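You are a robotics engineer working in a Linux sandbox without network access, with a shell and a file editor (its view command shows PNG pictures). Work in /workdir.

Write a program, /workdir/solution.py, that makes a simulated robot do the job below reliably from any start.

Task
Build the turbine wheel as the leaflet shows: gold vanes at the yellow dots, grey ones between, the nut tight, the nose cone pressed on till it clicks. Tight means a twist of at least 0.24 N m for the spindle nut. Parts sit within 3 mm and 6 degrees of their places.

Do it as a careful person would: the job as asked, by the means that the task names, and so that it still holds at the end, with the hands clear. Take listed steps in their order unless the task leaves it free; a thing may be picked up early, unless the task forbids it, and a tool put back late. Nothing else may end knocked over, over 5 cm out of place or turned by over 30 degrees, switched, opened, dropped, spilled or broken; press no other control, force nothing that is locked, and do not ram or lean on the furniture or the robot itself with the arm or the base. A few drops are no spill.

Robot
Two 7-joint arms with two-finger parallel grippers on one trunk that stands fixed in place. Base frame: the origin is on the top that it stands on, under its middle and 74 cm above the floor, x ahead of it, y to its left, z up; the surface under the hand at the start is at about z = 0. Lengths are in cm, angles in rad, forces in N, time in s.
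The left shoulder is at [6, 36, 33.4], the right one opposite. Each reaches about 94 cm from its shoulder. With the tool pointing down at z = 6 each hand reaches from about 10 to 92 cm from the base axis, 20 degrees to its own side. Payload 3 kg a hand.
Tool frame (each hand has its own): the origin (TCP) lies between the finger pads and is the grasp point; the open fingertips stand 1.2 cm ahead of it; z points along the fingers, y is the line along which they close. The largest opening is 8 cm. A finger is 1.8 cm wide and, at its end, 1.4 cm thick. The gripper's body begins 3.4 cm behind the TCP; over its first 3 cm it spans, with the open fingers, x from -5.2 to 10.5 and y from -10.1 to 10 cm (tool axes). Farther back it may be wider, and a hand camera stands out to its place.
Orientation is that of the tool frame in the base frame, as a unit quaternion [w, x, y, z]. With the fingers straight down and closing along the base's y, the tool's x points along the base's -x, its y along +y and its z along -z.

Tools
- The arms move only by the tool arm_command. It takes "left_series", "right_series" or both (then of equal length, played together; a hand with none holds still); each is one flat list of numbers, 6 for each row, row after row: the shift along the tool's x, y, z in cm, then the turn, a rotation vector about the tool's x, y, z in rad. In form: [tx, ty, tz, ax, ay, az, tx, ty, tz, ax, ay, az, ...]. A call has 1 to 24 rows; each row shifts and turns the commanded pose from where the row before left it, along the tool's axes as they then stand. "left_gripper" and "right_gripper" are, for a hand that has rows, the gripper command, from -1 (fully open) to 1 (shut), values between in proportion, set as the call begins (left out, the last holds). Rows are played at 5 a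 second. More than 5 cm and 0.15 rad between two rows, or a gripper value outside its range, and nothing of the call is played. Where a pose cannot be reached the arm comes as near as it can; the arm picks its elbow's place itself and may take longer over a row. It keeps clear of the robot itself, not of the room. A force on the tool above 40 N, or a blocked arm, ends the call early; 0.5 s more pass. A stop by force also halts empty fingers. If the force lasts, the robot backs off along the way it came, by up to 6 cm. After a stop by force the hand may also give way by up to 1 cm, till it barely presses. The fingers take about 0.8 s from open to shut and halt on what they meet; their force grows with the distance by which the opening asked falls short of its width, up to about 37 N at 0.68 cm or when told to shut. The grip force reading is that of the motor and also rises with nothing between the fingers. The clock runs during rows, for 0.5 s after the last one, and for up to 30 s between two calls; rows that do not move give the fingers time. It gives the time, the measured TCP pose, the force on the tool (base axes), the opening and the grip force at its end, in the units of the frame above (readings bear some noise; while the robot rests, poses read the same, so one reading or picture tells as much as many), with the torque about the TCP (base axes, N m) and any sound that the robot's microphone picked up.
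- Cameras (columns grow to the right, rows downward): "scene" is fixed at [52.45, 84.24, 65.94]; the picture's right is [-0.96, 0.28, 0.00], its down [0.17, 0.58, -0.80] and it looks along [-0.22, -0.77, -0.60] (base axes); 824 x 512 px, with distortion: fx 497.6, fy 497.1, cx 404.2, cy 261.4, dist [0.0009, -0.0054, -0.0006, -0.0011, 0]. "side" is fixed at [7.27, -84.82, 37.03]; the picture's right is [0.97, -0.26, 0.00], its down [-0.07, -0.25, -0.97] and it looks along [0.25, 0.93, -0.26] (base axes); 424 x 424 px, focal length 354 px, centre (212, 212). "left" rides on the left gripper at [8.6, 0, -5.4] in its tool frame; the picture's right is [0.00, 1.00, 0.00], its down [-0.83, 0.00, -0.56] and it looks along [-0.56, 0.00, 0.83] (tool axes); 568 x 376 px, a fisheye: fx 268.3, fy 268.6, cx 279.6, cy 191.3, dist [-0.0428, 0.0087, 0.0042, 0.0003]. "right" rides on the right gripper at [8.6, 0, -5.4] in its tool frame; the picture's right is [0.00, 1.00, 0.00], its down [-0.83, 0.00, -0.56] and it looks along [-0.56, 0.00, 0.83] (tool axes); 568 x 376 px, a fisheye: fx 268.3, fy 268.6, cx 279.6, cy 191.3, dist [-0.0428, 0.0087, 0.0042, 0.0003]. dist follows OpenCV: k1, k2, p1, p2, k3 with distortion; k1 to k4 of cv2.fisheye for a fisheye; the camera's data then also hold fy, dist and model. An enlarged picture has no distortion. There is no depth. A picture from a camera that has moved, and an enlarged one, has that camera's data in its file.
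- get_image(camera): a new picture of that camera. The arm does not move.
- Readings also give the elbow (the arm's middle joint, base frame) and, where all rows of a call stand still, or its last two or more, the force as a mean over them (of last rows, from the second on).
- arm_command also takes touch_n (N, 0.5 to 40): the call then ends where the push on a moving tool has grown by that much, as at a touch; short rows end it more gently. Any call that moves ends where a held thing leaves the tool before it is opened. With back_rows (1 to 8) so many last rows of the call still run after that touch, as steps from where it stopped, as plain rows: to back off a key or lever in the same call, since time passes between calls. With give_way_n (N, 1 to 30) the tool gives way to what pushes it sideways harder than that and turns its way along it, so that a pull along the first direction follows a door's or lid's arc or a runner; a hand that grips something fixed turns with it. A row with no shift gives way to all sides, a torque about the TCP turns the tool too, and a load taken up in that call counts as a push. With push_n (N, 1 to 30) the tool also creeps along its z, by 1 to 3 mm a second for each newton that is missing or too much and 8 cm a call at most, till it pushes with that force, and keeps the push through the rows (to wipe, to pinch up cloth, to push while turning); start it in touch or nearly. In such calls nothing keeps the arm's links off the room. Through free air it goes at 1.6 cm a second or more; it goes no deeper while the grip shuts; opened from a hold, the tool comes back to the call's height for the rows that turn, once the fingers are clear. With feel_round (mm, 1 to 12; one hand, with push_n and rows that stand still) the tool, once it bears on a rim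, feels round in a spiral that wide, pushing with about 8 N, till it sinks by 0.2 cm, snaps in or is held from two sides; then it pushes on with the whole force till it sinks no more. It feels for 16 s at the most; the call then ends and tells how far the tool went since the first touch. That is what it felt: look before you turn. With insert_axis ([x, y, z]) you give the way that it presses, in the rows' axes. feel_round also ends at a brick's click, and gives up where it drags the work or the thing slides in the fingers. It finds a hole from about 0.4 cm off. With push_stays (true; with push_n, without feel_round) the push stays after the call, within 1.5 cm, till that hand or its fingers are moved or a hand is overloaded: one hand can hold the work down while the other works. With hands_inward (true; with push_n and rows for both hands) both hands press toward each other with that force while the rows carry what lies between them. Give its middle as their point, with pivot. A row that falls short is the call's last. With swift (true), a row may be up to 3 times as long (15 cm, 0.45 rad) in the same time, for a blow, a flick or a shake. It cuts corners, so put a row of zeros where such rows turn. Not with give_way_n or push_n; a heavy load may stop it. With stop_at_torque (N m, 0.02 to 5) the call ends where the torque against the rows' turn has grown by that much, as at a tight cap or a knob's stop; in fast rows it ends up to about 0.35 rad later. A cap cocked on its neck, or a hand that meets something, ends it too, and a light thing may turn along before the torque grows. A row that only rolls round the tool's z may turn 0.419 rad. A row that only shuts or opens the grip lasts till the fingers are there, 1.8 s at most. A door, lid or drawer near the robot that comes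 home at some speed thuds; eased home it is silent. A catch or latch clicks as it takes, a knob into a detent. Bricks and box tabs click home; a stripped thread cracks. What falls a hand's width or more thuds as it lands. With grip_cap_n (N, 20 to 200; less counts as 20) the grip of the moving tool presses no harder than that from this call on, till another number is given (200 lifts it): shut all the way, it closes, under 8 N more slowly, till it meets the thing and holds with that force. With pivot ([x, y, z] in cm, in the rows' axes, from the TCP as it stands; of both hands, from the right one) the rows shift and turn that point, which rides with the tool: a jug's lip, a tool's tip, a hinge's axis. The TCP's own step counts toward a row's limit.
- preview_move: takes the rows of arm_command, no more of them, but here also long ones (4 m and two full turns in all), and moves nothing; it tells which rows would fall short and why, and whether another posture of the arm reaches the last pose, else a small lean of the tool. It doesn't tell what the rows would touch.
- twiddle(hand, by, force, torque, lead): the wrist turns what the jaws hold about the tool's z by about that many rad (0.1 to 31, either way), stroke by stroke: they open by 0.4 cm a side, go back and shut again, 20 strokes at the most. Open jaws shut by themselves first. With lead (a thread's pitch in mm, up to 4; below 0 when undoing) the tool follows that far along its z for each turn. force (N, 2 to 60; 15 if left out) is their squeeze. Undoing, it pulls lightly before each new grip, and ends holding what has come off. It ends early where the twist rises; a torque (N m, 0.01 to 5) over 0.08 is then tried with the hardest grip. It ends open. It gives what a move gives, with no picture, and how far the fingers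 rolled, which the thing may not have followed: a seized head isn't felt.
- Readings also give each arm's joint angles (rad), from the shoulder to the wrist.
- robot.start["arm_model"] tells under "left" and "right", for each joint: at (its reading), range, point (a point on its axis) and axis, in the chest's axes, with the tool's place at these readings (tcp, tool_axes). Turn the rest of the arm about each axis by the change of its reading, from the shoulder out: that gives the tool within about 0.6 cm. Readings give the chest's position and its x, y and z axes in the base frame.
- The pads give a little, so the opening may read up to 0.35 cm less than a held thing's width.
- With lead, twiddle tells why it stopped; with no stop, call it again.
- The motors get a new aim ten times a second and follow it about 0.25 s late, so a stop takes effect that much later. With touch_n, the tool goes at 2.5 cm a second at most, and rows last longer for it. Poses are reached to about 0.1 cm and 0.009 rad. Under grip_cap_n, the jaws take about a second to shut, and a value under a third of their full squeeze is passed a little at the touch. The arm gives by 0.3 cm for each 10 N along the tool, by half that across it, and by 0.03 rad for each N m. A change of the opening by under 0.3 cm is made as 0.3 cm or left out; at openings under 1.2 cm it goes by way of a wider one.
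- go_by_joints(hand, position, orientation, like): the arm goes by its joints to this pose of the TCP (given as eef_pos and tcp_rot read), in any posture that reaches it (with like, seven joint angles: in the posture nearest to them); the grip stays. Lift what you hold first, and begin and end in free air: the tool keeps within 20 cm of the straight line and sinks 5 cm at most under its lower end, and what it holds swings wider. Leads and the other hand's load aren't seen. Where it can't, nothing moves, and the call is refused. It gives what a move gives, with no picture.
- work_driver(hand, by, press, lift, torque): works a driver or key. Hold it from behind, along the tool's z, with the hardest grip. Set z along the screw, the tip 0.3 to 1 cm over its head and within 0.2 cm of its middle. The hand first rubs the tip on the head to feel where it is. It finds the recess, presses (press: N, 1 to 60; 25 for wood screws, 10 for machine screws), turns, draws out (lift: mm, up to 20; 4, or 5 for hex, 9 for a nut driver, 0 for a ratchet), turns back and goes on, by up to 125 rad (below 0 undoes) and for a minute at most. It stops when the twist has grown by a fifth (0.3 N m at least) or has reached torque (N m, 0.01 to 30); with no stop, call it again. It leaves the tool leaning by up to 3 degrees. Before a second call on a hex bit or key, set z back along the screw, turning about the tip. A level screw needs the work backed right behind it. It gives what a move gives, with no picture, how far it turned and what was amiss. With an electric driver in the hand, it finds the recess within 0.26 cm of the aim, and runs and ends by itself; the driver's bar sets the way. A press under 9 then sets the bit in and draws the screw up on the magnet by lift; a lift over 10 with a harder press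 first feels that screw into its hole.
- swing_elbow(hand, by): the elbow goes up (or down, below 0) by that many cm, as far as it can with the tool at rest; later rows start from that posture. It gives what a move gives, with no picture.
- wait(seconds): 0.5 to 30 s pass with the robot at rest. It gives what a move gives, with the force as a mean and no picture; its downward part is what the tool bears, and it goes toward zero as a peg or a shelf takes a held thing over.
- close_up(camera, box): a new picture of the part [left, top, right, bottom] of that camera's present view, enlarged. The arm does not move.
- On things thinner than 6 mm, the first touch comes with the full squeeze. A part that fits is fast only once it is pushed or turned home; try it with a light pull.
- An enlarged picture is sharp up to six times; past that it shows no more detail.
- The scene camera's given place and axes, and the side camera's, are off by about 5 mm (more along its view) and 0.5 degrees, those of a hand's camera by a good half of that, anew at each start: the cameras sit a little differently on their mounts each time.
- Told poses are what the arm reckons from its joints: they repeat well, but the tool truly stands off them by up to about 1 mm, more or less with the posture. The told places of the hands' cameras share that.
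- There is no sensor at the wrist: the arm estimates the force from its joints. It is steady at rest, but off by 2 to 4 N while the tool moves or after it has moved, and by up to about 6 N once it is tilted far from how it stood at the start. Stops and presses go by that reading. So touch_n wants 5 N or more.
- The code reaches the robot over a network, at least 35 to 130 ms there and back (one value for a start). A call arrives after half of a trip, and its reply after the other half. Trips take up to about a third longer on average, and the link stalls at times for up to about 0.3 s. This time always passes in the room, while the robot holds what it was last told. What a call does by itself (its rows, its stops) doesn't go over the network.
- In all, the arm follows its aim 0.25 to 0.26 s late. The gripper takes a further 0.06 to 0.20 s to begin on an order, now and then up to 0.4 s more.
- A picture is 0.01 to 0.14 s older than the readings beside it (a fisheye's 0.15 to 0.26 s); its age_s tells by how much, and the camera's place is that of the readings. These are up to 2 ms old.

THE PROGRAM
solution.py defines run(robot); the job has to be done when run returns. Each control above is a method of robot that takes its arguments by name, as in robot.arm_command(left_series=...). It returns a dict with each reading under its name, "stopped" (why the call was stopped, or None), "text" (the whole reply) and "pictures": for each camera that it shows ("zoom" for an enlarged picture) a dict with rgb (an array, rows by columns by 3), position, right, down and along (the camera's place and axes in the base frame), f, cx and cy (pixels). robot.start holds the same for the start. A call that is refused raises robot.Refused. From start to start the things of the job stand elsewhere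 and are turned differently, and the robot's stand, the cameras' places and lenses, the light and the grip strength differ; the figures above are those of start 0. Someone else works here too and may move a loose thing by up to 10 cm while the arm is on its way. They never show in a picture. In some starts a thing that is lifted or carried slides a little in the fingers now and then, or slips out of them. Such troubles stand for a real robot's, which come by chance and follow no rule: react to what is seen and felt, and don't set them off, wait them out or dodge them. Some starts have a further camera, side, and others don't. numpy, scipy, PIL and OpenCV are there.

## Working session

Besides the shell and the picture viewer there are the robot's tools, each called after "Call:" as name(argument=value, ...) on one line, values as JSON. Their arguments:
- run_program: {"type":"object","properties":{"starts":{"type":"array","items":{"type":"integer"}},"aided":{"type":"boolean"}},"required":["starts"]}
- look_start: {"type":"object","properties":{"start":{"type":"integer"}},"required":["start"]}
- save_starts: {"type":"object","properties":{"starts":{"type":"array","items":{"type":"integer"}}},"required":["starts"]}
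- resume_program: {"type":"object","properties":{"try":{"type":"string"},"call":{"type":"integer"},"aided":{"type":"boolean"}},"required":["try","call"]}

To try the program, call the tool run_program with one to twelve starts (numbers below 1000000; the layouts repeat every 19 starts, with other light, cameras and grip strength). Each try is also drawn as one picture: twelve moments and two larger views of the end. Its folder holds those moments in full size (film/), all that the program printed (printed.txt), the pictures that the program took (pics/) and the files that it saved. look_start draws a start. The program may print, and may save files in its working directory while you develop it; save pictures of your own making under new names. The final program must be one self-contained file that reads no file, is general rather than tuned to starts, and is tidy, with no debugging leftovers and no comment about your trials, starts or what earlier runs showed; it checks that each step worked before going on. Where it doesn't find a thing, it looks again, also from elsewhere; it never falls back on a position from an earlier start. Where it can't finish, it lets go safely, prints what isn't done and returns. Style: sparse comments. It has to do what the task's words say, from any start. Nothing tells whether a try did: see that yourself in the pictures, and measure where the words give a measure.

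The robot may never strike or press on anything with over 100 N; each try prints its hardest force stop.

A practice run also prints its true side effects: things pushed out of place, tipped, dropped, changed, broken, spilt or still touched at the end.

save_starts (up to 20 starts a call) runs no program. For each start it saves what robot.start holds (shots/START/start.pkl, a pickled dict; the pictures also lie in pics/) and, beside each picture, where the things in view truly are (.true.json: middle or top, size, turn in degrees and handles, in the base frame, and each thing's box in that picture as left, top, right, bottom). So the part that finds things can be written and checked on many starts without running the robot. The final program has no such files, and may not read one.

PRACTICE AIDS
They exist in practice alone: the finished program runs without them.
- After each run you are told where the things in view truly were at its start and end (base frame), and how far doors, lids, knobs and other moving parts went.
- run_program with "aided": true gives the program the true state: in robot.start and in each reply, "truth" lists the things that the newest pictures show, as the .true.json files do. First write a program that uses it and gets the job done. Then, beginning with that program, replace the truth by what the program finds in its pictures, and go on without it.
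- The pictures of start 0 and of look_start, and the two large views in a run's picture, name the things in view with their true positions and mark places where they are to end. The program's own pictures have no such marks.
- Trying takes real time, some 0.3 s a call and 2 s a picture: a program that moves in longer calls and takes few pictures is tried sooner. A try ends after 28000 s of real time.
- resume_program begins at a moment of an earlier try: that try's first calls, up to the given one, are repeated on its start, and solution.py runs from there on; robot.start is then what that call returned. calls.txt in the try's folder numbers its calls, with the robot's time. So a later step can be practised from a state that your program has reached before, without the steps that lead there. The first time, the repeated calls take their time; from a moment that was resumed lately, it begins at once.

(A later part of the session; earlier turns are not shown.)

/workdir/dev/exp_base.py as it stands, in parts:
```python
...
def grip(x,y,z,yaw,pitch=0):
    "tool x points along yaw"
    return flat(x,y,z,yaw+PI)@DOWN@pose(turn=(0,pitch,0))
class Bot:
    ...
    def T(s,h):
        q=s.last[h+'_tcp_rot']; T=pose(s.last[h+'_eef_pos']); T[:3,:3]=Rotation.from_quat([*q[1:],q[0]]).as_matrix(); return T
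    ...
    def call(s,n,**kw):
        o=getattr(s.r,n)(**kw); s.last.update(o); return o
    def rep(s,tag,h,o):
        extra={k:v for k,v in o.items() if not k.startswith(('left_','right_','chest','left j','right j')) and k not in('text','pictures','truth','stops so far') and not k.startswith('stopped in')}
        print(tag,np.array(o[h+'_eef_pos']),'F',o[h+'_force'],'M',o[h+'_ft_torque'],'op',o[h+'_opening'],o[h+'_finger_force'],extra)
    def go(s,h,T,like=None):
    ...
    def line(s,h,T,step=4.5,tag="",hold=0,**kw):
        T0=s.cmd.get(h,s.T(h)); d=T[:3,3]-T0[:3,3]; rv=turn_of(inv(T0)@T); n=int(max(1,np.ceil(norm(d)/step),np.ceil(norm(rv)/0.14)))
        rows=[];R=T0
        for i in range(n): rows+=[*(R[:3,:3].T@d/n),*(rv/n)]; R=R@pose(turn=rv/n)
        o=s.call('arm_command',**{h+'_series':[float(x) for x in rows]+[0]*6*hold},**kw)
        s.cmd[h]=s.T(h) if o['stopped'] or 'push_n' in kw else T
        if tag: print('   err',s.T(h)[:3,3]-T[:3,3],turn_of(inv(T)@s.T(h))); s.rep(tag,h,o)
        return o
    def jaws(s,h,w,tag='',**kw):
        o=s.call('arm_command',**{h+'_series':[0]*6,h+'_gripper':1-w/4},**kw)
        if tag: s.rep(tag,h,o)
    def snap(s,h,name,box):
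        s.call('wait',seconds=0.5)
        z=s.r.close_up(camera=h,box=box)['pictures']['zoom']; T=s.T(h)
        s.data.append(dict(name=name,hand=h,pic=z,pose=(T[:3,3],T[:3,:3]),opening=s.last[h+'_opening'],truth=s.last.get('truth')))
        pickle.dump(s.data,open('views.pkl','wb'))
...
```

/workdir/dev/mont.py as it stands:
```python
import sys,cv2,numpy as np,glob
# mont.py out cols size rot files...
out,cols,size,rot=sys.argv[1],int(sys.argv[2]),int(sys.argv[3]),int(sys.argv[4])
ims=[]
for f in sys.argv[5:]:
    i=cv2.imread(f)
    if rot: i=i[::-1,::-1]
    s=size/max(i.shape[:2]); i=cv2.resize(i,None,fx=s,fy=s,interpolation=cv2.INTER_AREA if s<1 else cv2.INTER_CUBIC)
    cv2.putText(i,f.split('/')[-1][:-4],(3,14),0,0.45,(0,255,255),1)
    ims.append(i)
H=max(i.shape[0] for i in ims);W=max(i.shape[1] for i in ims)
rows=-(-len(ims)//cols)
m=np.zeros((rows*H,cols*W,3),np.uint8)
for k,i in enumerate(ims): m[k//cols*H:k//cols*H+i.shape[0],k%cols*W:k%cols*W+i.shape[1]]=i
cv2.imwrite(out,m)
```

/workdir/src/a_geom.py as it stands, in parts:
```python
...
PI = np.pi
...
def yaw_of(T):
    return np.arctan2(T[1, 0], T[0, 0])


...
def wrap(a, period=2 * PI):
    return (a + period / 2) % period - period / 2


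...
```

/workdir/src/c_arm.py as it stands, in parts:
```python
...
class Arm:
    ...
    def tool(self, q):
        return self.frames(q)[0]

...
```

```bash
cd /workdir; tail -8 runs/014_start0/calls.txt; cat src/a_geom.py src/c_arm.py dev/exp_base.py > solution.py; cat >> solution.py <<'E'
def run(robot):
    b=Bot(robot); h='left'; S=(37.5,0.02)
    HAND=[190,215,370,376]
    a=b.arm['right']; print(b.q('right'))
    q=np.array([0.0,-0.4,-1.4,2.0,-0.4,1.2,0]); print(a.tool(q)); 
    if a.tool(q)[1,3]>-36: q[2]*=-1; q[4]*=-1
    print(q,a.tool(q)); b.go('right',a.tool(q),q)
    N=(27.65,-33.2)
    h='left'; b.go(h,grip(*N,8,PI/2)); b.jaws(h,6); b.snap(h,'nut',[220,130,340,250])
    b.line(h,grip(*N,1.35,PI/2),2,'down'); b.jaws(h,0,'shut')
    b.line(h,grip(*N,18,PI/2),tag='up'); b.snap(h,'nut',HAND)
    b.go(h,grip(*S,18,PI/2)); b.snap(h,'nut',[160,100,400,376])
    b.line(h,grip(*S,15.5,PI/2),1,'lower',touch_n=6); b.snap(h,'nut',HAND)
    o=b.line(h,grip(*S,12.4,PI/2),0.25,'lower',touch_n=6); print(o['text']); b.snap(h,'nut',HAND)
    print([t for t in b.last['truth'] if t['centre'][2]>4])
E
python3 - <<'E'
s=open('/workdir/solution.py').read()
E
```

```text
101 134.8 s close_up
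102 137.2 s arm_command
103 138.3 s wait
104 138.3 s close_up
105 139.5 s arm_command
106 140.5 s arm_command
107 141.6 s wait
108 141.7 s close_up
```

Call:
resume_program(try="runs/014_start0", call=108, aided=true)

```text
start 0: the program ran to its end; ended at 165 s after 19 calls; force stops 0; side effects: tw nut is still touched; picture: runs/015_start0/film.png
truly, at the start (base frame, cm): brass sleeve middle [45.7, 44.4, 0.8], turned -49.0 degrees; turbine disc middle [47.7, 18.6, 2.1], turned 90.0 degrees; gold turbine vane middle [23.7, 4.4, 1.1], turned 67.0 degrees; grey turbine vane middle [24.1, 18.2, 1.1], turned 117.0 degrees; gold turbine vane middle [30.2, 15.6, 1.1], turned 81.0 degrees; grey turbine vane middle [36.1, 14.3, 1.1], turned 101.0 degrees; gold turbine vane middle [35.0, 28.6, 1.1], turned 54.0 degrees; grey turbine vane middle [11.5, 15.5, 1.1], turned 126.0 degrees; gold turbine vane middle [18.1, -10.5, 1.1], turned -117.0 degrees; grey turbine vane middle [25.9, -5.8, 1.1], turned -109.0 degrees; gold turbine vane middle [47.4, -5.1, 1.1], turned -127.0 degrees; grey turbine vane middle [33.4, -13.5, 1.1], turned -56.0 degrees; gold turbine vane middle [30.4, -24.6, 1.1], turned -128.0 degrees; grey turbine vane middle [37.2, -29.1, 1.1], turned -86.0 degrees; cover plate middle [47.4, -20.4, 1.0], turned -8.0 degrees; thick washer middle [13.0, -18.9, 0.5], turned -145.0 degrees
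truly, at the end (base frame, cm): turbine disc middle [37.5, 0.0, 7.7], turned 90.0 degrees; gold turbine vane middle [23.7, 4.4, 1.1], turned 67.0 degrees; grey turbine vane middle [24.1, 18.2, 1.1], turned 117.0 degrees; gold turbine vane middle [30.2, 15.6, 1.1], turned 81.0 degrees; grey turbine vane middle [36.1, 14.3, 1.1], turned 101.0 degrees; gold turbine vane middle [37.5, 6.8, 6.9], turned 90.0 degrees; grey turbine vane middle [11.5, 15.5, 1.1], turned 126.0 degrees; gold turbine vane middle [18.1, -10.5, 1.1], turned -117.0 degrees; grey turbine vane middle [25.9, -5.8, 1.1], turned -109.0 degrees; gold turbine vane middle [47.4, -5.1, 1.1], turned -127.0 degrees; grey turbine vane middle [33.4, -13.5, 1.1], turned -56.0 degrees; gold turbine vane middle [30.4, -24.6, 1.1], turned -128.0 degrees; grey turbine vane middle [37.2, -29.1, 1.1], turned -86.0 degrees; cover plate middle [37.5, -0.1, 9.1], turned -8.0 degrees; thick washer middle [37.5, 0.0, 10.5], turned -124.0 degrees; spindle nut middle [37.5, 0.0, 12.6], turned 70.0 degrees
time': 150.5}
shut [ 27.63 -33.22   1.37] F [0.3, -0.2, 0.9] M [0.26, 0.0, 0.16] op 3.54 36.9 {'stopped': None, 'time': 152.2}
   err [ 0.02 -0.03  0.03] [0.001 0.001 0.001]
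up [ 27.67 -33.23  18.03] F [1.2, -1.2, -0.2] M [0.32, 0.09, 0.07] op 3.54 36.3 {'stopped': None, 'time': 153.9}
go 2.5 s dq [-0.074 -0.     0.074  0.001 -0.004 -0.002  0.003] err [-0.01  0.03  0.01] [0.    0.    0.001] None
   err [ 0.   -0.04  0.03] [0.    0.    0.001]
lower [37.5  -0.02 15.53] F [2.1, -0.1, -0.3] M [0.27, 0.24, 0.14] op 3.54 37.5 {'stopped': None, 'time': 160.3}
   err [0.02 0.01 0.93] [0.    0.    0.001]
lower [37.52  0.03 13.33] F [-0.2, -0.2, 1.3] M [0.18, 0.07, -0.04] op 3.54 36.8 {'stopped': "stopped in row 11 (left hand): the force on the tool changed by as much as was asked; the commanded pose now lies on the row's line, as far along as the tool got", 'time': 164.2}
time: 164.2
left_eef_pos: [37.52, 0.03, 13.33]
left_tcp_rot: [0.0, 0.708, 0.707, 0.0]
left_force: [-0.2, -0.2, 1.3]
left_ft_torque: [0.18, 0.07, -0.04]
left_opening: 3.54
left_finger_force: 36.8
left_joint angles: [0.791, 0.152, 0.059, 2.475, -0.019, 0.517, -0.709]
left_elbow: [14.8, 26.49, 63.39]
right_eef_pos: [7.69, -91.01, 37.46]
right_tcp_rot: [0.022, 0.584, 0.811, -0.006]
right_force: [0.9, -1.4, 1.2]
right_ft_torque: [0.13, 0.31, 0.05]
right_opening: 7.04
right_finger_force: 0.1
right_joint angles: [-0.014, -0.372, -1.396, 2.004, -0.372, 1.189, -0.021]
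right_elbow: [-4.3, -44.01, 63.4]
left joints allow a turn about the tool's z of: [2.967, -2.793]
chest position: [0.0, 0.0, 33.37]
chest axes: [[1.0, 0.0, 0.0], [0.0, 1.0, 0.0], [0.0, 0.0, 1.0]]
stops so far: 1, the hardest at 40 N
stopped in row 11 (left hand): the force on the tool changed by as much as was asked; the commanded pose now lies on the row's line, as far along as the tool got
[{'name': 'turbine disc', 'centre': [37.5, 0.0, 7.7], 'size': [11.2, 11.2, 4.1], 'yaw': 90.0, 'tilt': 0, 'foot_top_z': [5.6, 9.7]}, {'name': 'gold turbine vane', 'centre': [37.5, 6.8, 6.9], 'size': [5.5, 2.6, 2.2], 'yaw': 90.0, 'tilt': 4, 'foot_top_z': [5.6, 8.2]}, {'name': 'cover plate', 'centre': [37.5, -0.1, 9.1], 'size': [10.8, 10.8, 1.9], 'yaw': -8.0, 'tilt': 0, 'foot_top_z': [8.1, 10.1]}, {'name': 'thick washer', 'centre': [37.5, 0.0, 10.5], 'size': [4.4, 4.4, 0.9], 'yaw': -124.0, 'tilt': 0, 'foot_top_z': [10.0, 10.9]}, {'name': 'spindle nut', 'centre': [37.5, 0.0, 12.6], 'size': [3.6, 3.6, 1.4], 'yaw': 70.0, 'tilt': 0, 'foot_top_z': [11.9, 13.3]}]
```

```bash
cd /workdir; python3 dev/mont.py dev/m0.png 4 400 1 runs/014_start0/pics/*zoom.png runs/015_start0/pics/*zoom.png; tail -4 runs/015_start0/calls.txt; cat src/a_geom.py src/c_arm.py dev/exp_base.py > solution.py; cat >> solution.py <<'E'
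def run(robot):
    b=Bot(robot); h='left'; S=(37.5,0.02)
    HAND=[190,215,370,376]
    for i in range(4):
        o=b.call('twiddle',hand=h,by=15 if i==0 else 31,force=15,torque=0.35,lead=1.75)
        b.rep('tw',h,o); print(o['text'].split('chest axes')[-1])
        b.snap(h,'nut',HAND)
        print([t for t in b.last['truth'] if t['centre'][2]>4])
        if o['stopped']: break
E
```

```text
124 161.4 s close_up
125 164.2 s arm_command
126 165.2 s wait
127 165.3 s close_up
```

View /workdir/dev/m0.png

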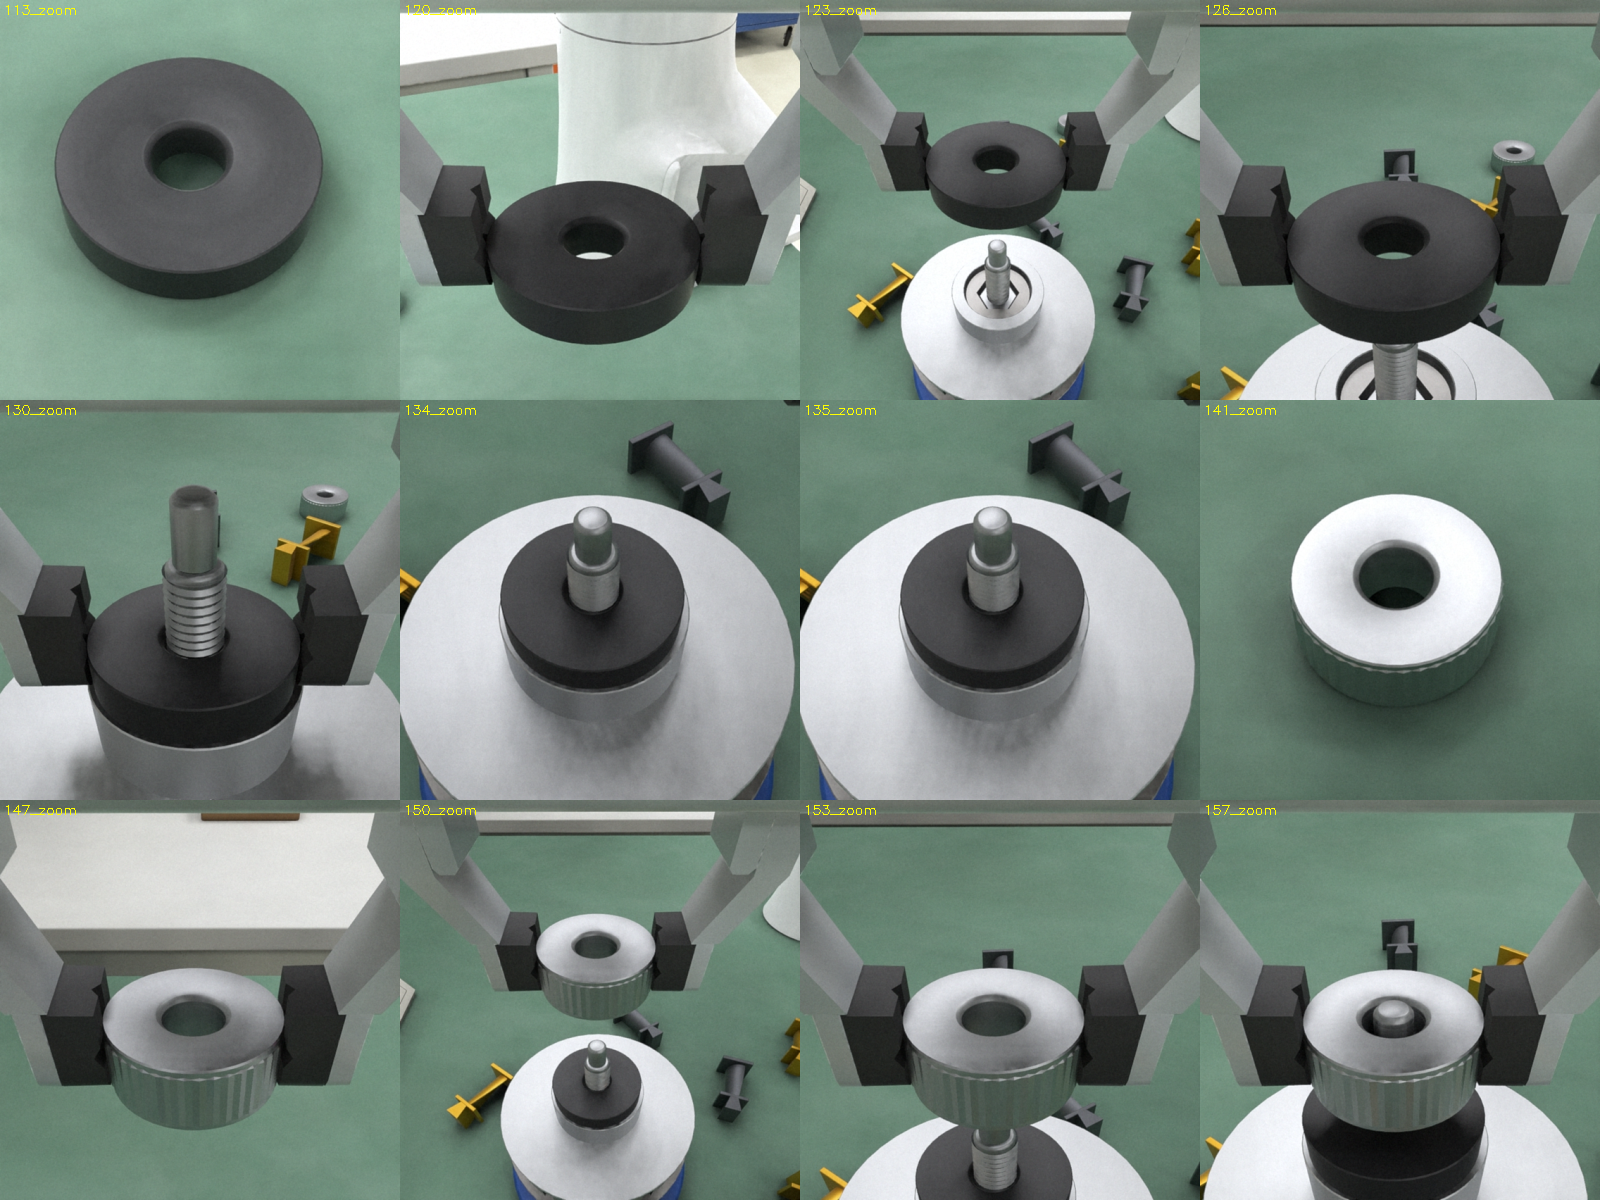

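Call:
resume_program(try="runs/015_start0", call=127, aided=true)

```text
start 0: the program ran to its end; ended at 338 s after 9 calls; force stops 0; side effects: none; picture: runs/016_start0/film.png
truly, at the start (base frame, cm): brass sleeve middle [45.7, 44.4, 0.8], turned -49.0 degrees; turbine disc middle [47.7, 18.6, 2.1], turned 90.0 degrees; gold turbine vane middle [23.7, 4.4, 1.1], turned 67.0 degrees; grey turbine vane middle [24.1, 18.2, 1.1], turned 117.0 degrees; gold turbine vane middle [30.2, 15.6, 1.1], turned 81.0 degrees; grey turbine vane middle [36.1, 14.3, 1.1], turned 101.0 degrees; gold turbine vane middle [35.0, 28.6, 1.1], turned 54.0 degrees; grey turbine vane middle [11.5, 15.5, 1.1], turned 126.0 degrees; gold turbine vane middle [18.1, -10.5, 1.1], turned -117.0 degrees; grey turbine vane middle [25.9, -5.8, 1.1], turned -109.0 degrees; gold turbine vane middle [47.4, -5.1, 1.1], turned -127.0 degrees; grey turbine vane middle [33.4, -13.5, 1.1], turned -56.0 degrees; gold turbine vane middle [30.4, -24.6, 1.1], turned -128.0 degrees; grey turbine vane middle [37.2, -29.1, 1.1], turned -86.0 degrees; cover plate middle [47.4, -20.4, 1.0], turned -8.0 degrees; thick washer middle [13.0, -18.9, 0.5], turned -145.0 degrees
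truly, at the end (base frame, cm): turbine disc middle [37.5, 0.0, 7.6], turned 89.0 degrees; gold turbine vane middle [23.7, 4.4, 1.1], turned 67.0 degrees; grey turbine vane middle [24.1, 18.2, 1.1], turned 117.0 degrees; gold turbine vane middle [30.2, 15.6, 1.1], turned 81.0 degrees; grey turbine vane middle [36.1, 14.3, 1.1], turned 101.0 degrees; gold turbine vane middle [37.6, 6.8, 6.9], turned 89.0 degrees; grey turbine vane middle [11.5, 15.5, 1.1], turned 126.0 degrees; gold turbine vane middle [18.1, -10.5, 1.1], turned -117.0 degrees; grey turbine vane middle [25.9, -5.8, 1.1], turned -109.0 degrees; gold turbine vane middle [47.4, -5.1, 1.1], turned -127.0 degrees; grey turbine vane middle [33.4, -13.5, 1.1], turned -56.0 degrees; gold turbine vane middle [30.4, -24.6, 1.1], turned -128.0 degrees; grey turbine vane middle [37.2, -29.1, 1.1], turned -86.0 degrees; cover plate middle [37.5, -0.1, 9.0], turned -9.0 degrees; thick washer middle [37.5, 0.0, 10.4], turned -125.0 degrees; spindle nut middle [37.5, 0.0, 11.6], turned 57.0 degrees
'gold turbine vane', 'centre': [37.5, 6.8, 6.9], 'size': [5.5, 2.6, 2.2], 'yaw': 90.0, 'tilt': 4, 'foot_top_z': [5.6, 8.2]}, {'name': 'cover plate', 'centre': [37.5, -0.1, 9.1], 'size': [10.8, 10.8, 1.9], 'yaw': -8.0, 'tilt': 0, 'foot_top_z': [8.1, 10.1]}, {'name': 'thick washer', 'centre': [37.5, 0.0, 10.5], 'size': [4.4, 4.4, 0.9], 'yaw': -124.0, 'tilt': 0, 'foot_top_z': [10.0, 10.9]}, {'name': 'spindle nut', 'centre': [37.5, 0.0, 12.2], 'size': [3.6, 3.6, 1.4], 'yaw': -69.0, 'tilt': 0, 'foot_top_z': [11.5, 12.9]}]
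tw [37.49  0.02 12.4 ] F [1.1, 0.2, 0.6] M [0.1, 0.04, 0.09] op 5.44 0.0 {'stopped': None, 'time': 286.2, 'fingers rolled': 16.581, 'strokes': 6}
: [[1.0, 0.0, 0.0], [0.0, 1.0, 0.0], [0.0, 0.0, 1.0]]
stops so far: 1, the hardest at 40 N
fingers rolled: 16.581
strokes: 6
[{'name': 'turbine disc', 'centre': [37.5, 0.0, 7.7], 'size': [11.2, 11.2, 4.1], 'yaw': 90.0, 'tilt': 0, 'foot_top_z': [5.6, 9.7]}, {'name': 'gold turbine vane', 'centre': [37.5, 6.8, 6.9], 'size': [5.5, 2.6, 2.2], 'yaw': 90.0, 'tilt': 4, 'foot_top_z': [5.6, 8.2]}, {'name': 'cover plate', 'centre': [37.5, -0.1, 9.1], 'size': [10.8, 10.8, 1.9], 'yaw': -8.0, 'tilt': 0, 'foot_top_z': [8.1, 10.1]}, {'name': 'thick washer', 'centre': [37.5, 0.0, 10.5], 'size': [4.4, 4.4, 0.9], 'yaw': -124.0, 'tilt': 0, 'foot_top_z': [10.0, 10.9]}, {'name': 'spindle nut', 'centre': [37.5, 0.0, 11.8], 'size': [3.6, 3.6, 1.4], 'yaw': 59.0, 'tilt': 0, 'foot_top_z': [11.1, 12.5]}]
tw [37.47 -0.03 12.39] F [0.7, 1.3, 1.0] M [0.04, 0.19, 0.17] op 5.41 0.1 {'stopped': 'the twist at the wrist rose to the torque asked for', 'time': 337.1, 'fingers rolled': 6.824, 'strokes': 5}
: [[1.0, 0.0, 0.0], [0.0, 1.0, 0.0], [0.0, 0.0, 1.0]]
stops so far: 1, the hardest at 40 N
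fingers rolled: 6.824
strokes: 5
stopped: the twist at the wrist rose to the torque asked for
[{'name': 'turbine disc', 'centre': [37.5, 0.0, 7.6], 'size': [11.2, 11.2, 4.1], 'yaw': 89.0, 'tilt': 0, 'foot_top_z': [5.6, 9.7]}, {'name': 'gold turbine vane', 'centre': [37.6, 6.8, 6.9], 'size': [5.5, 2.6, 2.2], 'yaw': 89.0, 'tilt': 2, 'foot_top_z': [5.8, 8.1]}, {'name': 'cover plate', 'centre': [37.5, -0.1, 9.0], 'size': [10.8, 10.8, 1.9], 'yaw': -9.0, 'tilt': 0, 'foot_top_z': [8.1, 10.0]}, {'name': 'thick washer', 'centre': [37.5, 0.0, 10.4], 'size': [4.4, 4.4, 0.9], 'yaw': -125.0, 'tilt': 0, 'foot_top_z': [10.0, 10.9]}, {'name': 'spindle nut', 'centre': [37.5, 0.0, 11.6], 'size': [3.6, 3.6, 1.4], 'yaw': 57.0, 'tilt': 0, 'foot_top_z': [10.9, 12.3]}]
```

```bash
cd /workdir; tail -4 runs/016_start0/calls.txt; head -12 runs/016_start0/printed.txt | cut -c1-250; cat src/a_geom.py src/c_arm.py dev/exp_base.py > solution.py; cat >> solution.py <<'E'
def run(robot):
    b=Bot(robot); h='left'; S=(37.5,0.02)
    HAND=[190,215,370,376]
    def nut():
        return [(t['name'][:6],t['yaw'],t['tilt'],t['centre'][2]) for t in b.last['truth'] if t['centre'][2]>4]
    print(b.q(h), b.last.get("left joints allow a turn about the tool's z of"))
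    b.call('arm_command',left_series=[0,0,0,0,0,-0.3]*3)
    b.jaws(h,0,'shut')
    for i in range(30):
        o=b.call('arm_command',left_series=[0,0,0,0,0,0.03]+[0]*12)
        if i%3==2: b.r.get_image(camera='left'); b.call('wait',seconds=0.5)
        print(i,round(yaw_of(b.T(h)),3),o['left_ft_torque'],o['left_force'],o['stopped'],[l for l in o['text'].split('\n') if 'sound' in l],nut() if i%3==2 else '')
E
```

```text
133 287.3 s close_up
134 337.1 s twiddle
135 338.1 s wait
136 338.2 s close_up
tw [37.48  0.06 12.92] F [1.5, -0.9, 0.8] M [0.39, 0.09, 0.11] op 5.44 0.1 {'stopped': None, 'time': 219.7, 'fingers rolled': 14.992, 'strokes': 6}
: [[1.0, 0.0, 0.0], [0.0, 1.0, 0.0], [0.0, 0.0, 1.0]]
stops so far: 1, the hardest at 40 N
fingers rolled: 14.992
strokes: 6
[{'name': 'turbine disc', 'centre': [37.5, 0.0, 7.7], 'size': [11.2, 11.2, 4.1], 'yaw': 90.0, 'tilt': 0, 'foot_top_z': [5.6, 9.7]}, {'name': 'gold turbine vane', 'centre': [37.5, 6.8, 6.9], 'size': [5.5, 2.6, 2.2], 'yaw': 90.0, 'tilt': 4, 'foot_top_z
tw [37.49  0.02 12.4 ] F [1.1, 0.2, 0.6] M [0.1, 0.04, 0.09] op 5.44 0.0 {'stopped': None, 'time': 286.2, 'fingers rolled': 16.581, 'strokes': 6}
: [[1.0, 0.0, 0.0], [0.0, 1.0, 0.0], [0.0, 0.0, 1.0]]
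stops so far: 1, the hardest at 40 N
fingers rolled: 16.581
strokes: 6
[{'name': 'turbine disc', 'centre': [37.5, 0.0, 7.7], 'size': [11.2, 11.2, 4.1], 'yaw': 90.0, 'tilt': 0, 'foot_top_z': [5.6, 9.7]}, {'name': 'gold turbine vane', 'centre': [37.5, 6.8, 6.9], 'size': [5.5, 2.6, 2.2], 'yaw': 90.0, 'tilt': 4, 'foot_top_z
```

Call:
resume_program(try="runs/016_start0", call=136, aided=true)

```text
start 0: the program ran to its end; ended at 388 s after 52 calls; force stops 0; side effects: tw nut is still touched; picture: runs/017_start0/film.png
truly, at the start (base frame, cm): brass sleeve middle [45.7, 44.4, 0.8], turned -49.0 degrees; turbine disc middle [47.7, 18.6, 2.1], turned 90.0 degrees; gold turbine vane middle [23.7, 4.4, 1.1], turned 67.0 degrees; grey turbine vane middle [24.1, 18.2, 1.1], turned 117.0 degrees; gold turbine vane middle [30.2, 15.6, 1.1], turned 81.0 degrees; grey turbine vane middle [36.1, 14.3, 1.1], turned 101.0 degrees; gold turbine vane middle [35.0, 28.6, 1.1], turned 54.0 degrees; grey turbine vane middle [11.5, 15.5, 1.1], turned 126.0 degrees; gold turbine vane middle [18.1, -10.5, 1.1], turned -117.0 degrees; grey turbine vane middle [25.9, -5.8, 1.1], turned -109.0 degrees; gold turbine vane middle [47.4, -5.1, 1.1], turned -127.0 degrees; grey turbine vane middle [33.4, -13.5, 1.1], turned -56.0 degrees; gold turbine vane middle [30.4, -24.6, 1.1], turned -128.0 degrees; grey turbine vane middle [37.2, -29.1, 1.1], turned -86.0 degrees; cover plate middle [47.4, -20.4, 1.0], turned -8.0 degrees; thick washer middle [13.0, -18.9, 0.5], turned -145.0 degrees
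truly, at the end (base frame, cm): turbine disc middle [37.5, 0.0, 7.6], turned 87.0 degrees; gold turbine vane middle [23.7, 4.4, 1.1], turned 67.0 degrees; grey turbine vane middle [24.1, 18.2, 1.1], turned 117.0 degrees; gold turbine vane middle [30.2, 15.6, 1.1], turned 81.0 degrees; grey turbine vane middle [36.1, 14.3, 1.1], turned 101.0 degrees; gold turbine vane middle [37.9, 6.8, 6.9], turned 87.0 degrees; grey turbine vane middle [11.5, 15.5, 1.1], turned 126.0 degrees; gold turbine vane middle [18.1, -10.5, 1.1], turned -117.0 degrees; grey turbine vane middle [25.9, -5.8, 1.1], turned -109.0 degrees; gold turbine vane middle [47.4, -5.1, 1.1], turned -127.0 degrees; grey turbine vane middle [33.4, -13.5, 1.1], turned -56.0 degrees; gold turbine vane middle [30.4, -24.6, 1.1], turned -128.0 degrees; grey turbine vane middle [37.2, -29.1, 1.1], turned -86.0 degrees; cover plate middle [37.5, -0.1, 9.0], turned -11.0 degrees; thick washer middle [37.5, 0.0, 10.4], turned -129.0 degrees; spindle nut middle [37.5, 0.0, 11.6], turned 51.0 degrees
 [] [('turbin', 89.0, 0, 7.6), ('gold t', 89.0, 2, 6.9), ('cover ', -9.0, 0, 9.0), ('thick ', -126.0, 0, 10.4), ('spindl', 55.0, 0, 11.6)]
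6 1.501 [0.16, 0.36, 0.32] [0.9, 0.5, 0.9] None [] 
7 1.468 [0.03, 0.04, 0.11] [0.1, 0.1, 0.9] None [] 
8 1.436 [0.2, 0.1, 0.33] [0.7, 0.0, 0.3] None [] [('turbin', 89.0, 0, 7.6), ('gold t', 89.0, 2, 6.9), ('cover ', -9.0, 0, 9.0), ('thick ', -126.0, 0, 10.4), ('spindl', 54.0, 0, 11.6)]
9 1.405 [0.29, 0.13, 0.1] [1.2, -0.3, 0.5] None [] 
10 1.374 [0.32, 0.25, 0.31] [0.9, -0.8, 0.7] None [] 
11 1.347 [0.43, 0.16, 0.36] [0.5, -0.1, 1.5] None [] [('turbin', 88.0, 0, 7.6), ('gold t', 88.0, 2, 6.9), ('cover ', -10.0, 0, 9.0), ('thick ', -126.0, 0, 10.4), ('spindl', 54.0, 0, 11.6)]
12 1.32 [0.36, -0.04, 0.2] [-0.4, -0.4, 0.1] None [] 
13 1.291 [0.35, 0.11, 0.24] [0.9, -0.1, 1.2] None [] 
14 1.26 [0.36, -0.11, 0.46] [1.1, -1.3, 1.6] None [] [('turbin', 88.0, 0, 7.6), ('gold t', 88.0, 2, 6.9), ('cover ', -10.0, 0, 9.0), ('thick ', -127.0, 0, 10.4), ('spindl', 53.0, 0, 11.6)]
15 1.234 [0.23, 0.0, 0.43] [-0.4, -0.4, 1.0] None [] 
16 1.198 [0.35, 0.36, 0.39] [1.8, -0.4, 0.3] None [] 
17 1.162 [0.39, 0.58, 0.32] [2.5, 0.7, 2.0] None [] [('turbin', 88.0, 0, 7.6), ('gold t', 88.0, 2, 6.9), ('cover ', -10.0, 0, 9.0), ('thick ', -127.0, 0, 10.4), ('spindl', 53.0, 0, 11.6)]
18 1.134 [0.23, 0.23, 0.16] [0.3, 0.3, 1.0] None [] 
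19 1.106 [0.25, -0.02, 0.26] [0.5, -0.4, 0.6] None [] 
20 1.073 [0.27, -0.05, 0.26] [0.4, 0.3, 1.1] None [] [('turbin', 88.0, 0, 7.6), ('gold t', 88.0, 2, 6.9), ('cover ', -10.0, 0, 9.0), ('thick ', -127.0, 0, 10.4), ('spindl', 52.0, 0, 11.6)]
21 1.047 [0.3, 0.15, 0.27] [0.2, -0.6, 0.1] None [] 
22 1.022 [0.43, 0.24, 0.48] [0.9, -0.6, 1.0] None [] 
23 0.99 [0.24, 0.07, 0.43] [1.9, -0.7, -0.5] None [] [('turbin', 87.0, 0, 7.6), ('gold t', 87.0, 2, 6.9), ('cover ', -11.0, 0, 9.0), ('thick ', -128.0, 0, 10.4), ('spindl', 52.0, 0, 11.6)]
24 0.965 [0.41, -0.01, 0.46] [0.8, 0.6, 0.2] None [] 
25 0.926 [0.11, -0.06, 0.34] [1.8, -0.1, 1.2] None [] 
26 0.898 [0.22, 0.3, 0.37] [0.9, -0.8, 1.3] None [] [('turbin', 87.0, 0, 7.6), ('gold t', 87.0, 2, 6.9), ('cover ', -11.0, 0, 9.0), ('thick ', -128.0, 0, 10.4), ('spindl', 51.0, 0, 11.6)]
27 0.869 [0.04, 0.08, 0.32] [2.4, 0.1, 1.3] None [] 
28 0.838 [0.34, 0.25, 0.27] [1.3, -0.7, 0.9] None [] 
29 0.803 [0.12, 0.06, 0.36] [0.4, 0.2, 0.1] None [] [('turbin', 87.0, 0, 7.6), ('gold t', 87.0, 2, 6.9), ('cover ', -11.0, 0, 9.0), ('thick ', -129.0, 0, 10.4), ('spindl', 51.0, 0, 11.6)]
```

```bash
cd /workdir; cat runs/017_start0/printed.txt | cut -c1-260
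```

```text
[ 0.168  0.227  0.653  2.466 -0.304  0.515 -1.265] None
shut [37.51 -0.   12.4 ] F [0.8, -0.6, 1.5] M [0.38, 0.12, 0.25] op 3.54 36.8 {'stopped': None, 'time': 340.6}
0 1.681 [0.22, 0.13, 0.36] [0.0, -0.3, 0.7] None [] 
1 1.649 [0.25, 0.04, 0.3] [1.1, 0.6, 0.6] None [] 
2 1.619 [0.09, 0.41, 0.3] [1.4, -0.1, 1.1] None [] [('turbin', 89.0, 0, 7.6), ('gold t', 89.0, 2, 6.9), ('cover ', -9.0, 0, 9.0), ('thick ', -125.0, 0, 10.4), ('spindl', 56.0, 0, 11.6)]
3 1.593 [0.23, 0.34, 0.56] [0.4, 0.1, 1.3] None [] 
4 1.56 [0.23, 0.23, 0.66] [1.0, -0.8, 1.0] None [] 
5 1.528 [0.14, 0.08, 0.54] [0.0, 0.6, 1.0] None [] [('turbin', 89.0, 0, 7.6), ('gold t', 89.0, 2, 6.9), ('cover ', -9.0, 0, 9.0), ('thick ', -126.0, 0, 10.4), ('spindl', 55.0, 0, 11.6)]
6 1.501 [0.16, 0.36, 0.32] [0.9, 0.5, 0.9] None [] 
7 1.468 [0.03, 0.04, 0.11] [0.1, 0.1, 0.9] None [] 
8 1.436 [0.2, 0.1, 0.33] [0.7, 0.0, 0.3] None [] [('turbin', 89.0, 0, 7.6), ('gold t', 89.0, 2, 6.9), ('cover ', -9.0, 0, 9.0), ('thick ', -126.0, 0, 10.4), ('spindl', 54.0, 0, 11.6)]
9 1.405 [0.29, 0.13, 0.1] [1.2, -0.3, 0.5] None [] 
10 1.374 [0.32, 0.25, 0.31] [0.9, -0.8, 0.7] None [] 
11 1.347 [0.43, 0.16, 0.36] [0.5, -0.1, 1.5] None [] [('turbin', 88.0, 0, 7.6), ('gold t', 88.0, 2, 6.9), ('cover ', -10.0, 0, 9.0), ('thick ', -126.0, 0, 10.4), ('spindl', 54.0, 0, 11.6)]
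12 1.32 [0.36, -0.04, 0.2] [-0.4, -0.4, 0.1] None [] 
13 1.291 [0.35, 0.11, 0.24] [0.9, -0.1, 1.2] None [] 
14 1.26 [0.36, -0.11, 0.46] [1.1, -1.3, 1.6] None [] [('turbin', 88.0, 0, 7.6), ('gold t', 88.0, 2, 6.9), ('cover ', -10.0, 0, 9.0), ('thick ', -127.0, 0, 10.4), ('spindl', 53.0, 0, 11.6)]
15 1.234 [0.23, 0.0, 0.43] [-0.4, -0.4, 1.0] None [] 
16 1.198 [0.35, 0.36, 0.39] [1.8, -0.4, 0.3] None [] 
17 1.162 [0.39, 0.58, 0.32] [2.5, 0.7, 2.0] None [] [('turbin', 88.0, 0, 7.6), ('gold t', 88.0, 2, 6.9), ('cover ', -10.0, 0, 9.0), ('thick ', -127.0, 0, 10.4), ('spindl', 53.0, 0, 11.6)]
18 1.134 [0.23, 0.23, 0.16] [0.3, 0.3, 1.0] None [] 
19 1.106 [0.25, -0.02, 0.26] [0.5, -0.4, 0.6] None [] 
20 1.073 [0.27, -0.05, 0.26] [0.4, 0.3, 1.1] None [] [('turbin', 88.0, 0, 7.6), ('gold t', 88.0, 2, 6.9), ('cover ', -10.0, 0, 9.0), ('thick ', -127.0, 0, 10.4), ('spindl', 52.0, 0, 11.6)]
21 1.047 [0.3, 0.15, 0.27] [0.2, -0.6, 0.1] None [] 
22 1.022 [0.43, 0.24, 0.48] [0.9, -0.6, 1.0] None [] 
23 0.99 [0.24, 0.07, 0.43] [1.9, -0.7, -0.5] None [] [('turbin', 87.0, 0, 7.6), ('gold t', 87.0, 2, 6.9), ('cover ', -11.0, 0, 9.0), ('thick ', -128.0, 0, 10.4), ('spindl', 52.0, 0, 11.6)]
24 0.965 [0.41, -0.01, 0.46] [0.8, 0.6, 0.2] None [] 
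25 0.926 [0.11, -0.06, 0.34] [1.8, -0.1, 1.2] None [] 
26 0.898 [0.22, 0.3, 0.37] [0.9, -0.8, 1.3] None [] [('turbin', 87.0, 0, 7.6), ('gold t', 87.0, 2, 6.9), ('cover ', -11.0, 0, 9.0), ('thick ', -128.0, 0, 10.4), ('spindl', 51.0, 0, 11.6)]
27 0.869 [0.04, 0.08, 0.32] [2.4, 0.1, 1.3] None [] 
28 0.838 [0.34, 0.25, 0.27] [1.3, -0.7, 0.9] None [] 
29 0.803 [0.12, 0.06, 0.36] [0.4, 0.2, 0.1] None [] [('turbin', 87.0, 0, 7.6), ('gold t', 87.0, 2, 6.9), ('cover ', -11.0, 0, 9.0), ('thick ', -129.0, 0, 10.4), ('spindl', 51.0, 0, 11.6)]
```

```bash
cd /workdir; cat src/a_geom.py src/c_arm.py dev/exp_base.py > solution.py; cat >> solution.py <<'E'
def run(robot):
    b=Bot(robot); h='left'; S=(37.5,0.02)
    def nut():
        b.r.get_image(camera='left'); b.call('wait',seconds=0.5)
        return [(t['name'][:6],t['yaw'],t['tilt'],t['centre'][2]) for t in b.last['truth'] if t['centre'][2]>4]
    print(nut())
    M=[b.call('wait',seconds=0.5)['left_ft_torque'] for i in range(12)]; print(np.mean(M,0),np.std(M,0))
    M=[b.call('wait',seconds=5)['left_ft_torque'] for i in range(6)]; print(np.mean(M,0),np.std(M,0))
    for tq in (0.25,0.35,0.35,0.5,0.5,0.7,1.0,1.5,3):
        o=b.call('twiddle',hand=h,by=3,force=15,torque=tq,lead=1.75)
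        print(tq,o['time'],o['left_eef_pos'],o['text'].split('the hardest at')[-1].replace('\n',' | '),nut())
E
```

```text
(no output)
```

Call:
resume_program(try="runs/016_start0", call=136, aided=true)

```text
start 0: the program ran to its end; ended at 573 s after 47 calls; force stops 1, the hardest at 40 N; side effects: none; picture: runs/018_start0/film.png
truly, at the start (base frame, cm): brass sleeve middle [45.7, 44.4, 0.8], turned -49.0 degrees; turbine disc middle [47.7, 18.6, 2.1], turned 90.0 degrees; gold turbine vane middle [23.7, 4.4, 1.1], turned 67.0 degrees; grey turbine vane middle [24.1, 18.2, 1.1], turned 117.0 degrees; gold turbine vane middle [30.2, 15.6, 1.1], turned 81.0 degrees; grey turbine vane middle [36.1, 14.3, 1.1], turned 101.0 degrees; gold turbine vane middle [35.0, 28.6, 1.1], turned 54.0 degrees; grey turbine vane middle [11.5, 15.5, 1.1], turned 126.0 degrees; gold turbine vane middle [18.1, -10.5, 1.1], turned -117.0 degrees; grey turbine vane middle [25.9, -5.8, 1.1], turned -109.0 degrees; gold turbine vane middle [47.4, -5.1, 1.1], turned -127.0 degrees; grey turbine vane middle [33.4, -13.5, 1.1], turned -56.0 degrees; gold turbine vane middle [30.4, -24.6, 1.1], turned -128.0 degrees; grey turbine vane middle [37.2, -29.1, 1.1], turned -86.0 degrees; cover plate middle [47.4, -20.4, 1.0], turned -8.0 degrees; thick washer middle [13.0, -18.9, 0.5], turned -145.0 degrees
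truly, at the end (base frame, cm): turbine disc middle [37.5, 0.0, 7.6], turned 89.0 degrees; gold turbine vane middle [23.7, 4.4, 1.1], turned 67.0 degrees; grey turbine vane middle [24.1, 18.2, 1.1], turned 117.0 degrees; gold turbine vane middle [30.2, 15.6, 1.1], turned 81.0 degrees; grey turbine vane middle [36.1, 14.3, 1.1], turned 101.0 degrees; gold turbine vane middle [37.7, 6.8, 6.9], turned 89.0 degrees; grey turbine vane middle [11.5, 15.5, 1.1], turned 126.0 degrees; gold turbine vane middle [18.1, -10.5, 1.1], turned -117.0 degrees; grey turbine vane middle [25.9, -5.8, 1.1], turned -109.0 degrees; gold turbine vane middle [47.4, -5.1, 1.1], turned -127.0 degrees; grey turbine vane middle [33.4, -13.5, 1.1], turned -56.0 degrees; gold turbine vane middle [30.4, -24.6, 1.1], turned -128.0 degrees; grey turbine vane middle [37.2, -29.1, 1.1], turned -86.0 degrees; cover plate middle [37.5, -0.1, 9.0], turned -9.0 degrees; thick washer middle [37.5, 0.0, 10.4], turned -126.0 degrees; spindle nut middle [37.5, 0.0, 11.6], turned 51.0 degrees
[('turbin', 89.0, 0, 7.6), ('gold t', 89.0, 2, 6.9), ('cover ', -9.0, 0, 9.0), ('thick ', -125.0, 0, 10.4), ('spindl', 57.0, 0, 11.6)]
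[0.054 0.18  0.182] [0.006 0.007 0.006]
[0.04  0.188 0.18 ] [0.006 0.007 0.   ]
0.25 399.6 [37.4, -0.03, 12.38]  40 N | fingers rolled: 0.227 | strokes: 2 | stopped: the twist at the wrist rose to the torque asked for [('turbin', 89.0, 0, 7.6), ('gold t', 89.0, 2, 6.9), ('cover ', -9.0, 0, 9.0), ('thick ', -125.0, 0, 10.4), ('spindl', 57.0, 0, 11.6)]
0.35 419.6 [37.61, 0.07, 12.48]  40 N | fingers rolled: 3.002 | strokes: 3 [('turbin', 89.0, 0, 7.6), ('gold t', 89.0, 2, 6.9), ('cover ', -9.0, 0, 9.0), ('thick ', -125.0, 0, 10.4), ('spindl', 55.0, 0, 11.6)]
0.35 440.1 [37.62, -0.14, 12.51]  40 N | fingers rolled: 3.002 | strokes: 2 [('turbin', 89.0, 0, 7.6), ('gold t', 89.0, 2, 6.9), ('cover ', -9.0, 0, 9.0), ('thick ', -125.0, 0, 10.4), ('spindl', 54.0, 0, 11.6)]
0.5 467.1 [37.5, 0.03, 12.72]  40 N | fingers rolled: 3.002 | strokes: 3 [('turbin', 89.0, 0, 7.6), ('gold t', 89.0, 2, 6.9), ('cover ', -9.0, 0, 9.0), ('thick ', -125.0, 0, 10.4), ('spindl', 53.0, 0, 11.6)]
0.5 493.1 [37.49, -0.0, 12.85]  40 N | fingers rolled: 3.002 | strokes: 3 [('turbin', 89.0, 0, 7.6), ('gold t', 89.0, 2, 6.9), ('cover ', -9.0, 0, 9.0), ('thick ', -126.0, 0, 10.4), ('spindl', 52.0, 0, 11.6)]
0.7 518.8 [37.48, 0.05, 13.04]  40 N | fingers rolled: 3.002 | strokes: 3 [('turbin', 89.0, 0, 7.6), ('gold t', 89.0, 2, 6.9), ('cover ', -9.0, 0, 9.0), ('thick ', -126.0, 0, 10.4), ('spindl', 51.0, 0, 11.6)]
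1.0 534.0 [37.46, 0.0, 13.01]  40 N | stopped: the force on the tool passed its limit at 40 N (the readings are from after the stop); the commanded pose is now the measured one | fingers rolled: 0.925 | strokes: 2 [('turbin', 89.0, 0, 7.6), ('gold t', 89.0, 2, 6.9), ('cover ', -9.0, 0, 9.0), ('thick ', -126.0, 0, 10.4), ('spindl', 51.0, 0, 11.6)]
1.5 553.0 [37.5, 0.02, 13.07]  40 N | fingers rolled: 3.002 | strokes: 3 [('turbin', 89.0, 0, 7.6), ('gold t', 89.0, 2, 6.9), ('cover ', -9.0, 0, 9.0), ('thick ', -126.0, 0, 10.4), ('spindl', 51.0, 0, 11.6)]
3 571.6 [37.5, 0.08, 13.01]  40 N | fingers rolled: 3.002 | strokes: 2 [('turbin', 89.0, 0, 7.6), ('gold t', 89.0, 2, 6.9), ('cover ', -9.0, 0, 9.0), ('thick ', -126.0, 0, 10.4), ('spindl', 51.0, 0, 11.6)]
```

```bash
cd /workdir; cat runs/018_start0/printed.txt | cut -c1-420
```

```text
[('turbin', 89.0, 0, 7.6), ('gold t', 89.0, 2, 6.9), ('cover ', -9.0, 0, 9.0), ('thick ', -125.0, 0, 10.4), ('spindl', 57.0, 0, 11.6)]
[0.054 0.18  0.182] [0.006 0.007 0.006]
[0.04  0.188 0.18 ] [0.006 0.007 0.   ]
0.25 399.6 [37.4, -0.03, 12.38]  40 N | fingers rolled: 0.227 | strokes: 2 | stopped: the twist at the wrist rose to the torque asked for [('turbin', 89.0, 0, 7.6), ('gold t', 89.0, 2, 6.9), ('cover ', -9.0, 0, 9.0), ('thick ', -125.0, 0, 10.4), ('spindl', 57.0, 0, 11.6)]
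0.35 419.6 [37.61, 0.07, 12.48]  40 N | fingers rolled: 3.002 | strokes: 3 [('turbin', 89.0, 0, 7.6), ('gold t', 89.0, 2, 6.9), ('cover ', -9.0, 0, 9.0), ('thick ', -125.0, 0, 10.4), ('spindl', 55.0, 0, 11.6)]
0.35 440.1 [37.62, -0.14, 12.51]  40 N | fingers rolled: 3.002 | strokes: 2 [('turbin', 89.0, 0, 7.6), ('gold t', 89.0, 2, 6.9), ('cover ', -9.0, 0, 9.0), ('thick ', -125.0, 0, 10.4), ('spindl', 54.0, 0, 11.6)]
0.5 467.1 [37.5, 0.03, 12.72]  40 N | fingers rolled: 3.002 | strokes: 3 [('turbin', 89.0, 0, 7.6), ('gold t', 89.0, 2, 6.9), ('cover ', -9.0, 0, 9.0), ('thick ', -125.0, 0, 10.4), ('spindl', 53.0, 0, 11.6)]
0.5 493.1 [37.49, -0.0, 12.85]  40 N | fingers rolled: 3.002 | strokes: 3 [('turbin', 89.0, 0, 7.6), ('gold t', 89.0, 2, 6.9), ('cover ', -9.0, 0, 9.0), ('thick ', -126.0, 0, 10.4), ('spindl', 52.0, 0, 11.6)]
0.7 518.8 [37.48, 0.05, 13.04]  40 N | fingers rolled: 3.002 | strokes: 3 [('turbin', 89.0, 0, 7.6), ('gold t', 89.0, 2, 6.9), ('cover ', -9.0, 0, 9.0), ('thick ', -126.0, 0, 10.4), ('spindl', 51.0, 0, 11.6)]
1.0 534.0 [37.46, 0.0, 13.01]  40 N | stopped: the force on the tool passed its limit at 40 N (the readings are from after the stop); the commanded pose is now the measured one | fingers rolled: 0.925 | strokes: 2 [('turbin', 89.0, 0, 7.6), ('gold t', 89.0, 2, 6.9), ('cover ', -9.0, 0, 9.0), ('thick ', -126.0, 0, 10.4), ('spindl', 51.0, 0, 11.6)]
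1.5 553.0 [37.5, 0.02, 13.07]  40 N | fingers rolled: 3.002 | strokes: 3 [('turbin', 89.0, 0, 7.6), ('gold t', 89.0, 2, 6.9), ('cover ', -9.0, 0, 9.0), ('thick ', -126.0, 0, 10.4), ('spindl', 51.0, 0, 11.6)]
3 571.6 [37.5, 0.08, 13.01]  40 N | fingers rolled: 3.002 | strokes: 2 [('turbin', 89.0, 0, 7.6), ('gold t', 89.0, 2, 6.9), ('cover ', -9.0, 0, 9.0), ('thick ', -126.0, 0, 10.4), ('spindl', 51.0, 0, 11.6)]
```

```bash
cd /workdir; cat src/a_geom.py src/c_arm.py dev/exp_base.py > solution.py; cat >> solution.py <<'E'
def run(robot):
    b=Bot(robot); h='left'; S=(37.5,0.02)
    def nut():
        b.r.get_image(camera='left'); b.call('wait',seconds=0.5)
        return [t['yaw'] for t in b.last['truth'] if t['centre'][2]>4]+[t['tilt'] for t in b.last['truth'] if t['centre'][2]>4 and 'vane' in t['name']]
    def turn(a,n=1,**kw):
        o=b.call('arm_command',left_series=[0,0,0,0,0,a]*n,**kw); return o
    print('free +',np.array([turn(0.05)['left_ft_torque'][2] for i in range(16)]))
    print('free -',np.array([turn(-0.05)['left_ft_torque'][2] for i in range(16)]))
    b.jaws(h,0,'shut')
    for i in range(8):
        m=[turn(-0.05)['left_ft_torque'][2] for i in range(3)]; print('undo',round(np.degrees(yaw_of(b.T(h))),1),m,nut())
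    for i in range(12):
        m=[turn(0.05)['left_ft_torque'][2] for i in range(3)]; print('do',round(np.degrees(yaw_of(b.T(h))),1),m,nut())
    for sp in (0.05,0.15,0.4):
      for tq in (0.25,0.3,0.35,0.45):
        b.jaws(h,4.6); y=yaw_of(b.T(h)); d=wrap(y-2.2); turn(d/8,8); b.jaws(h,0)
        n=int(1.2/sp); o=turn(sp,n,stop_at_torque=tq)
        print(sp,tq,round(2.2-yaw_of(b.T(h)),2),o['left_ft_torque'][2],bool(o['stopped']),nut())
E
```

```text
(no output)
```

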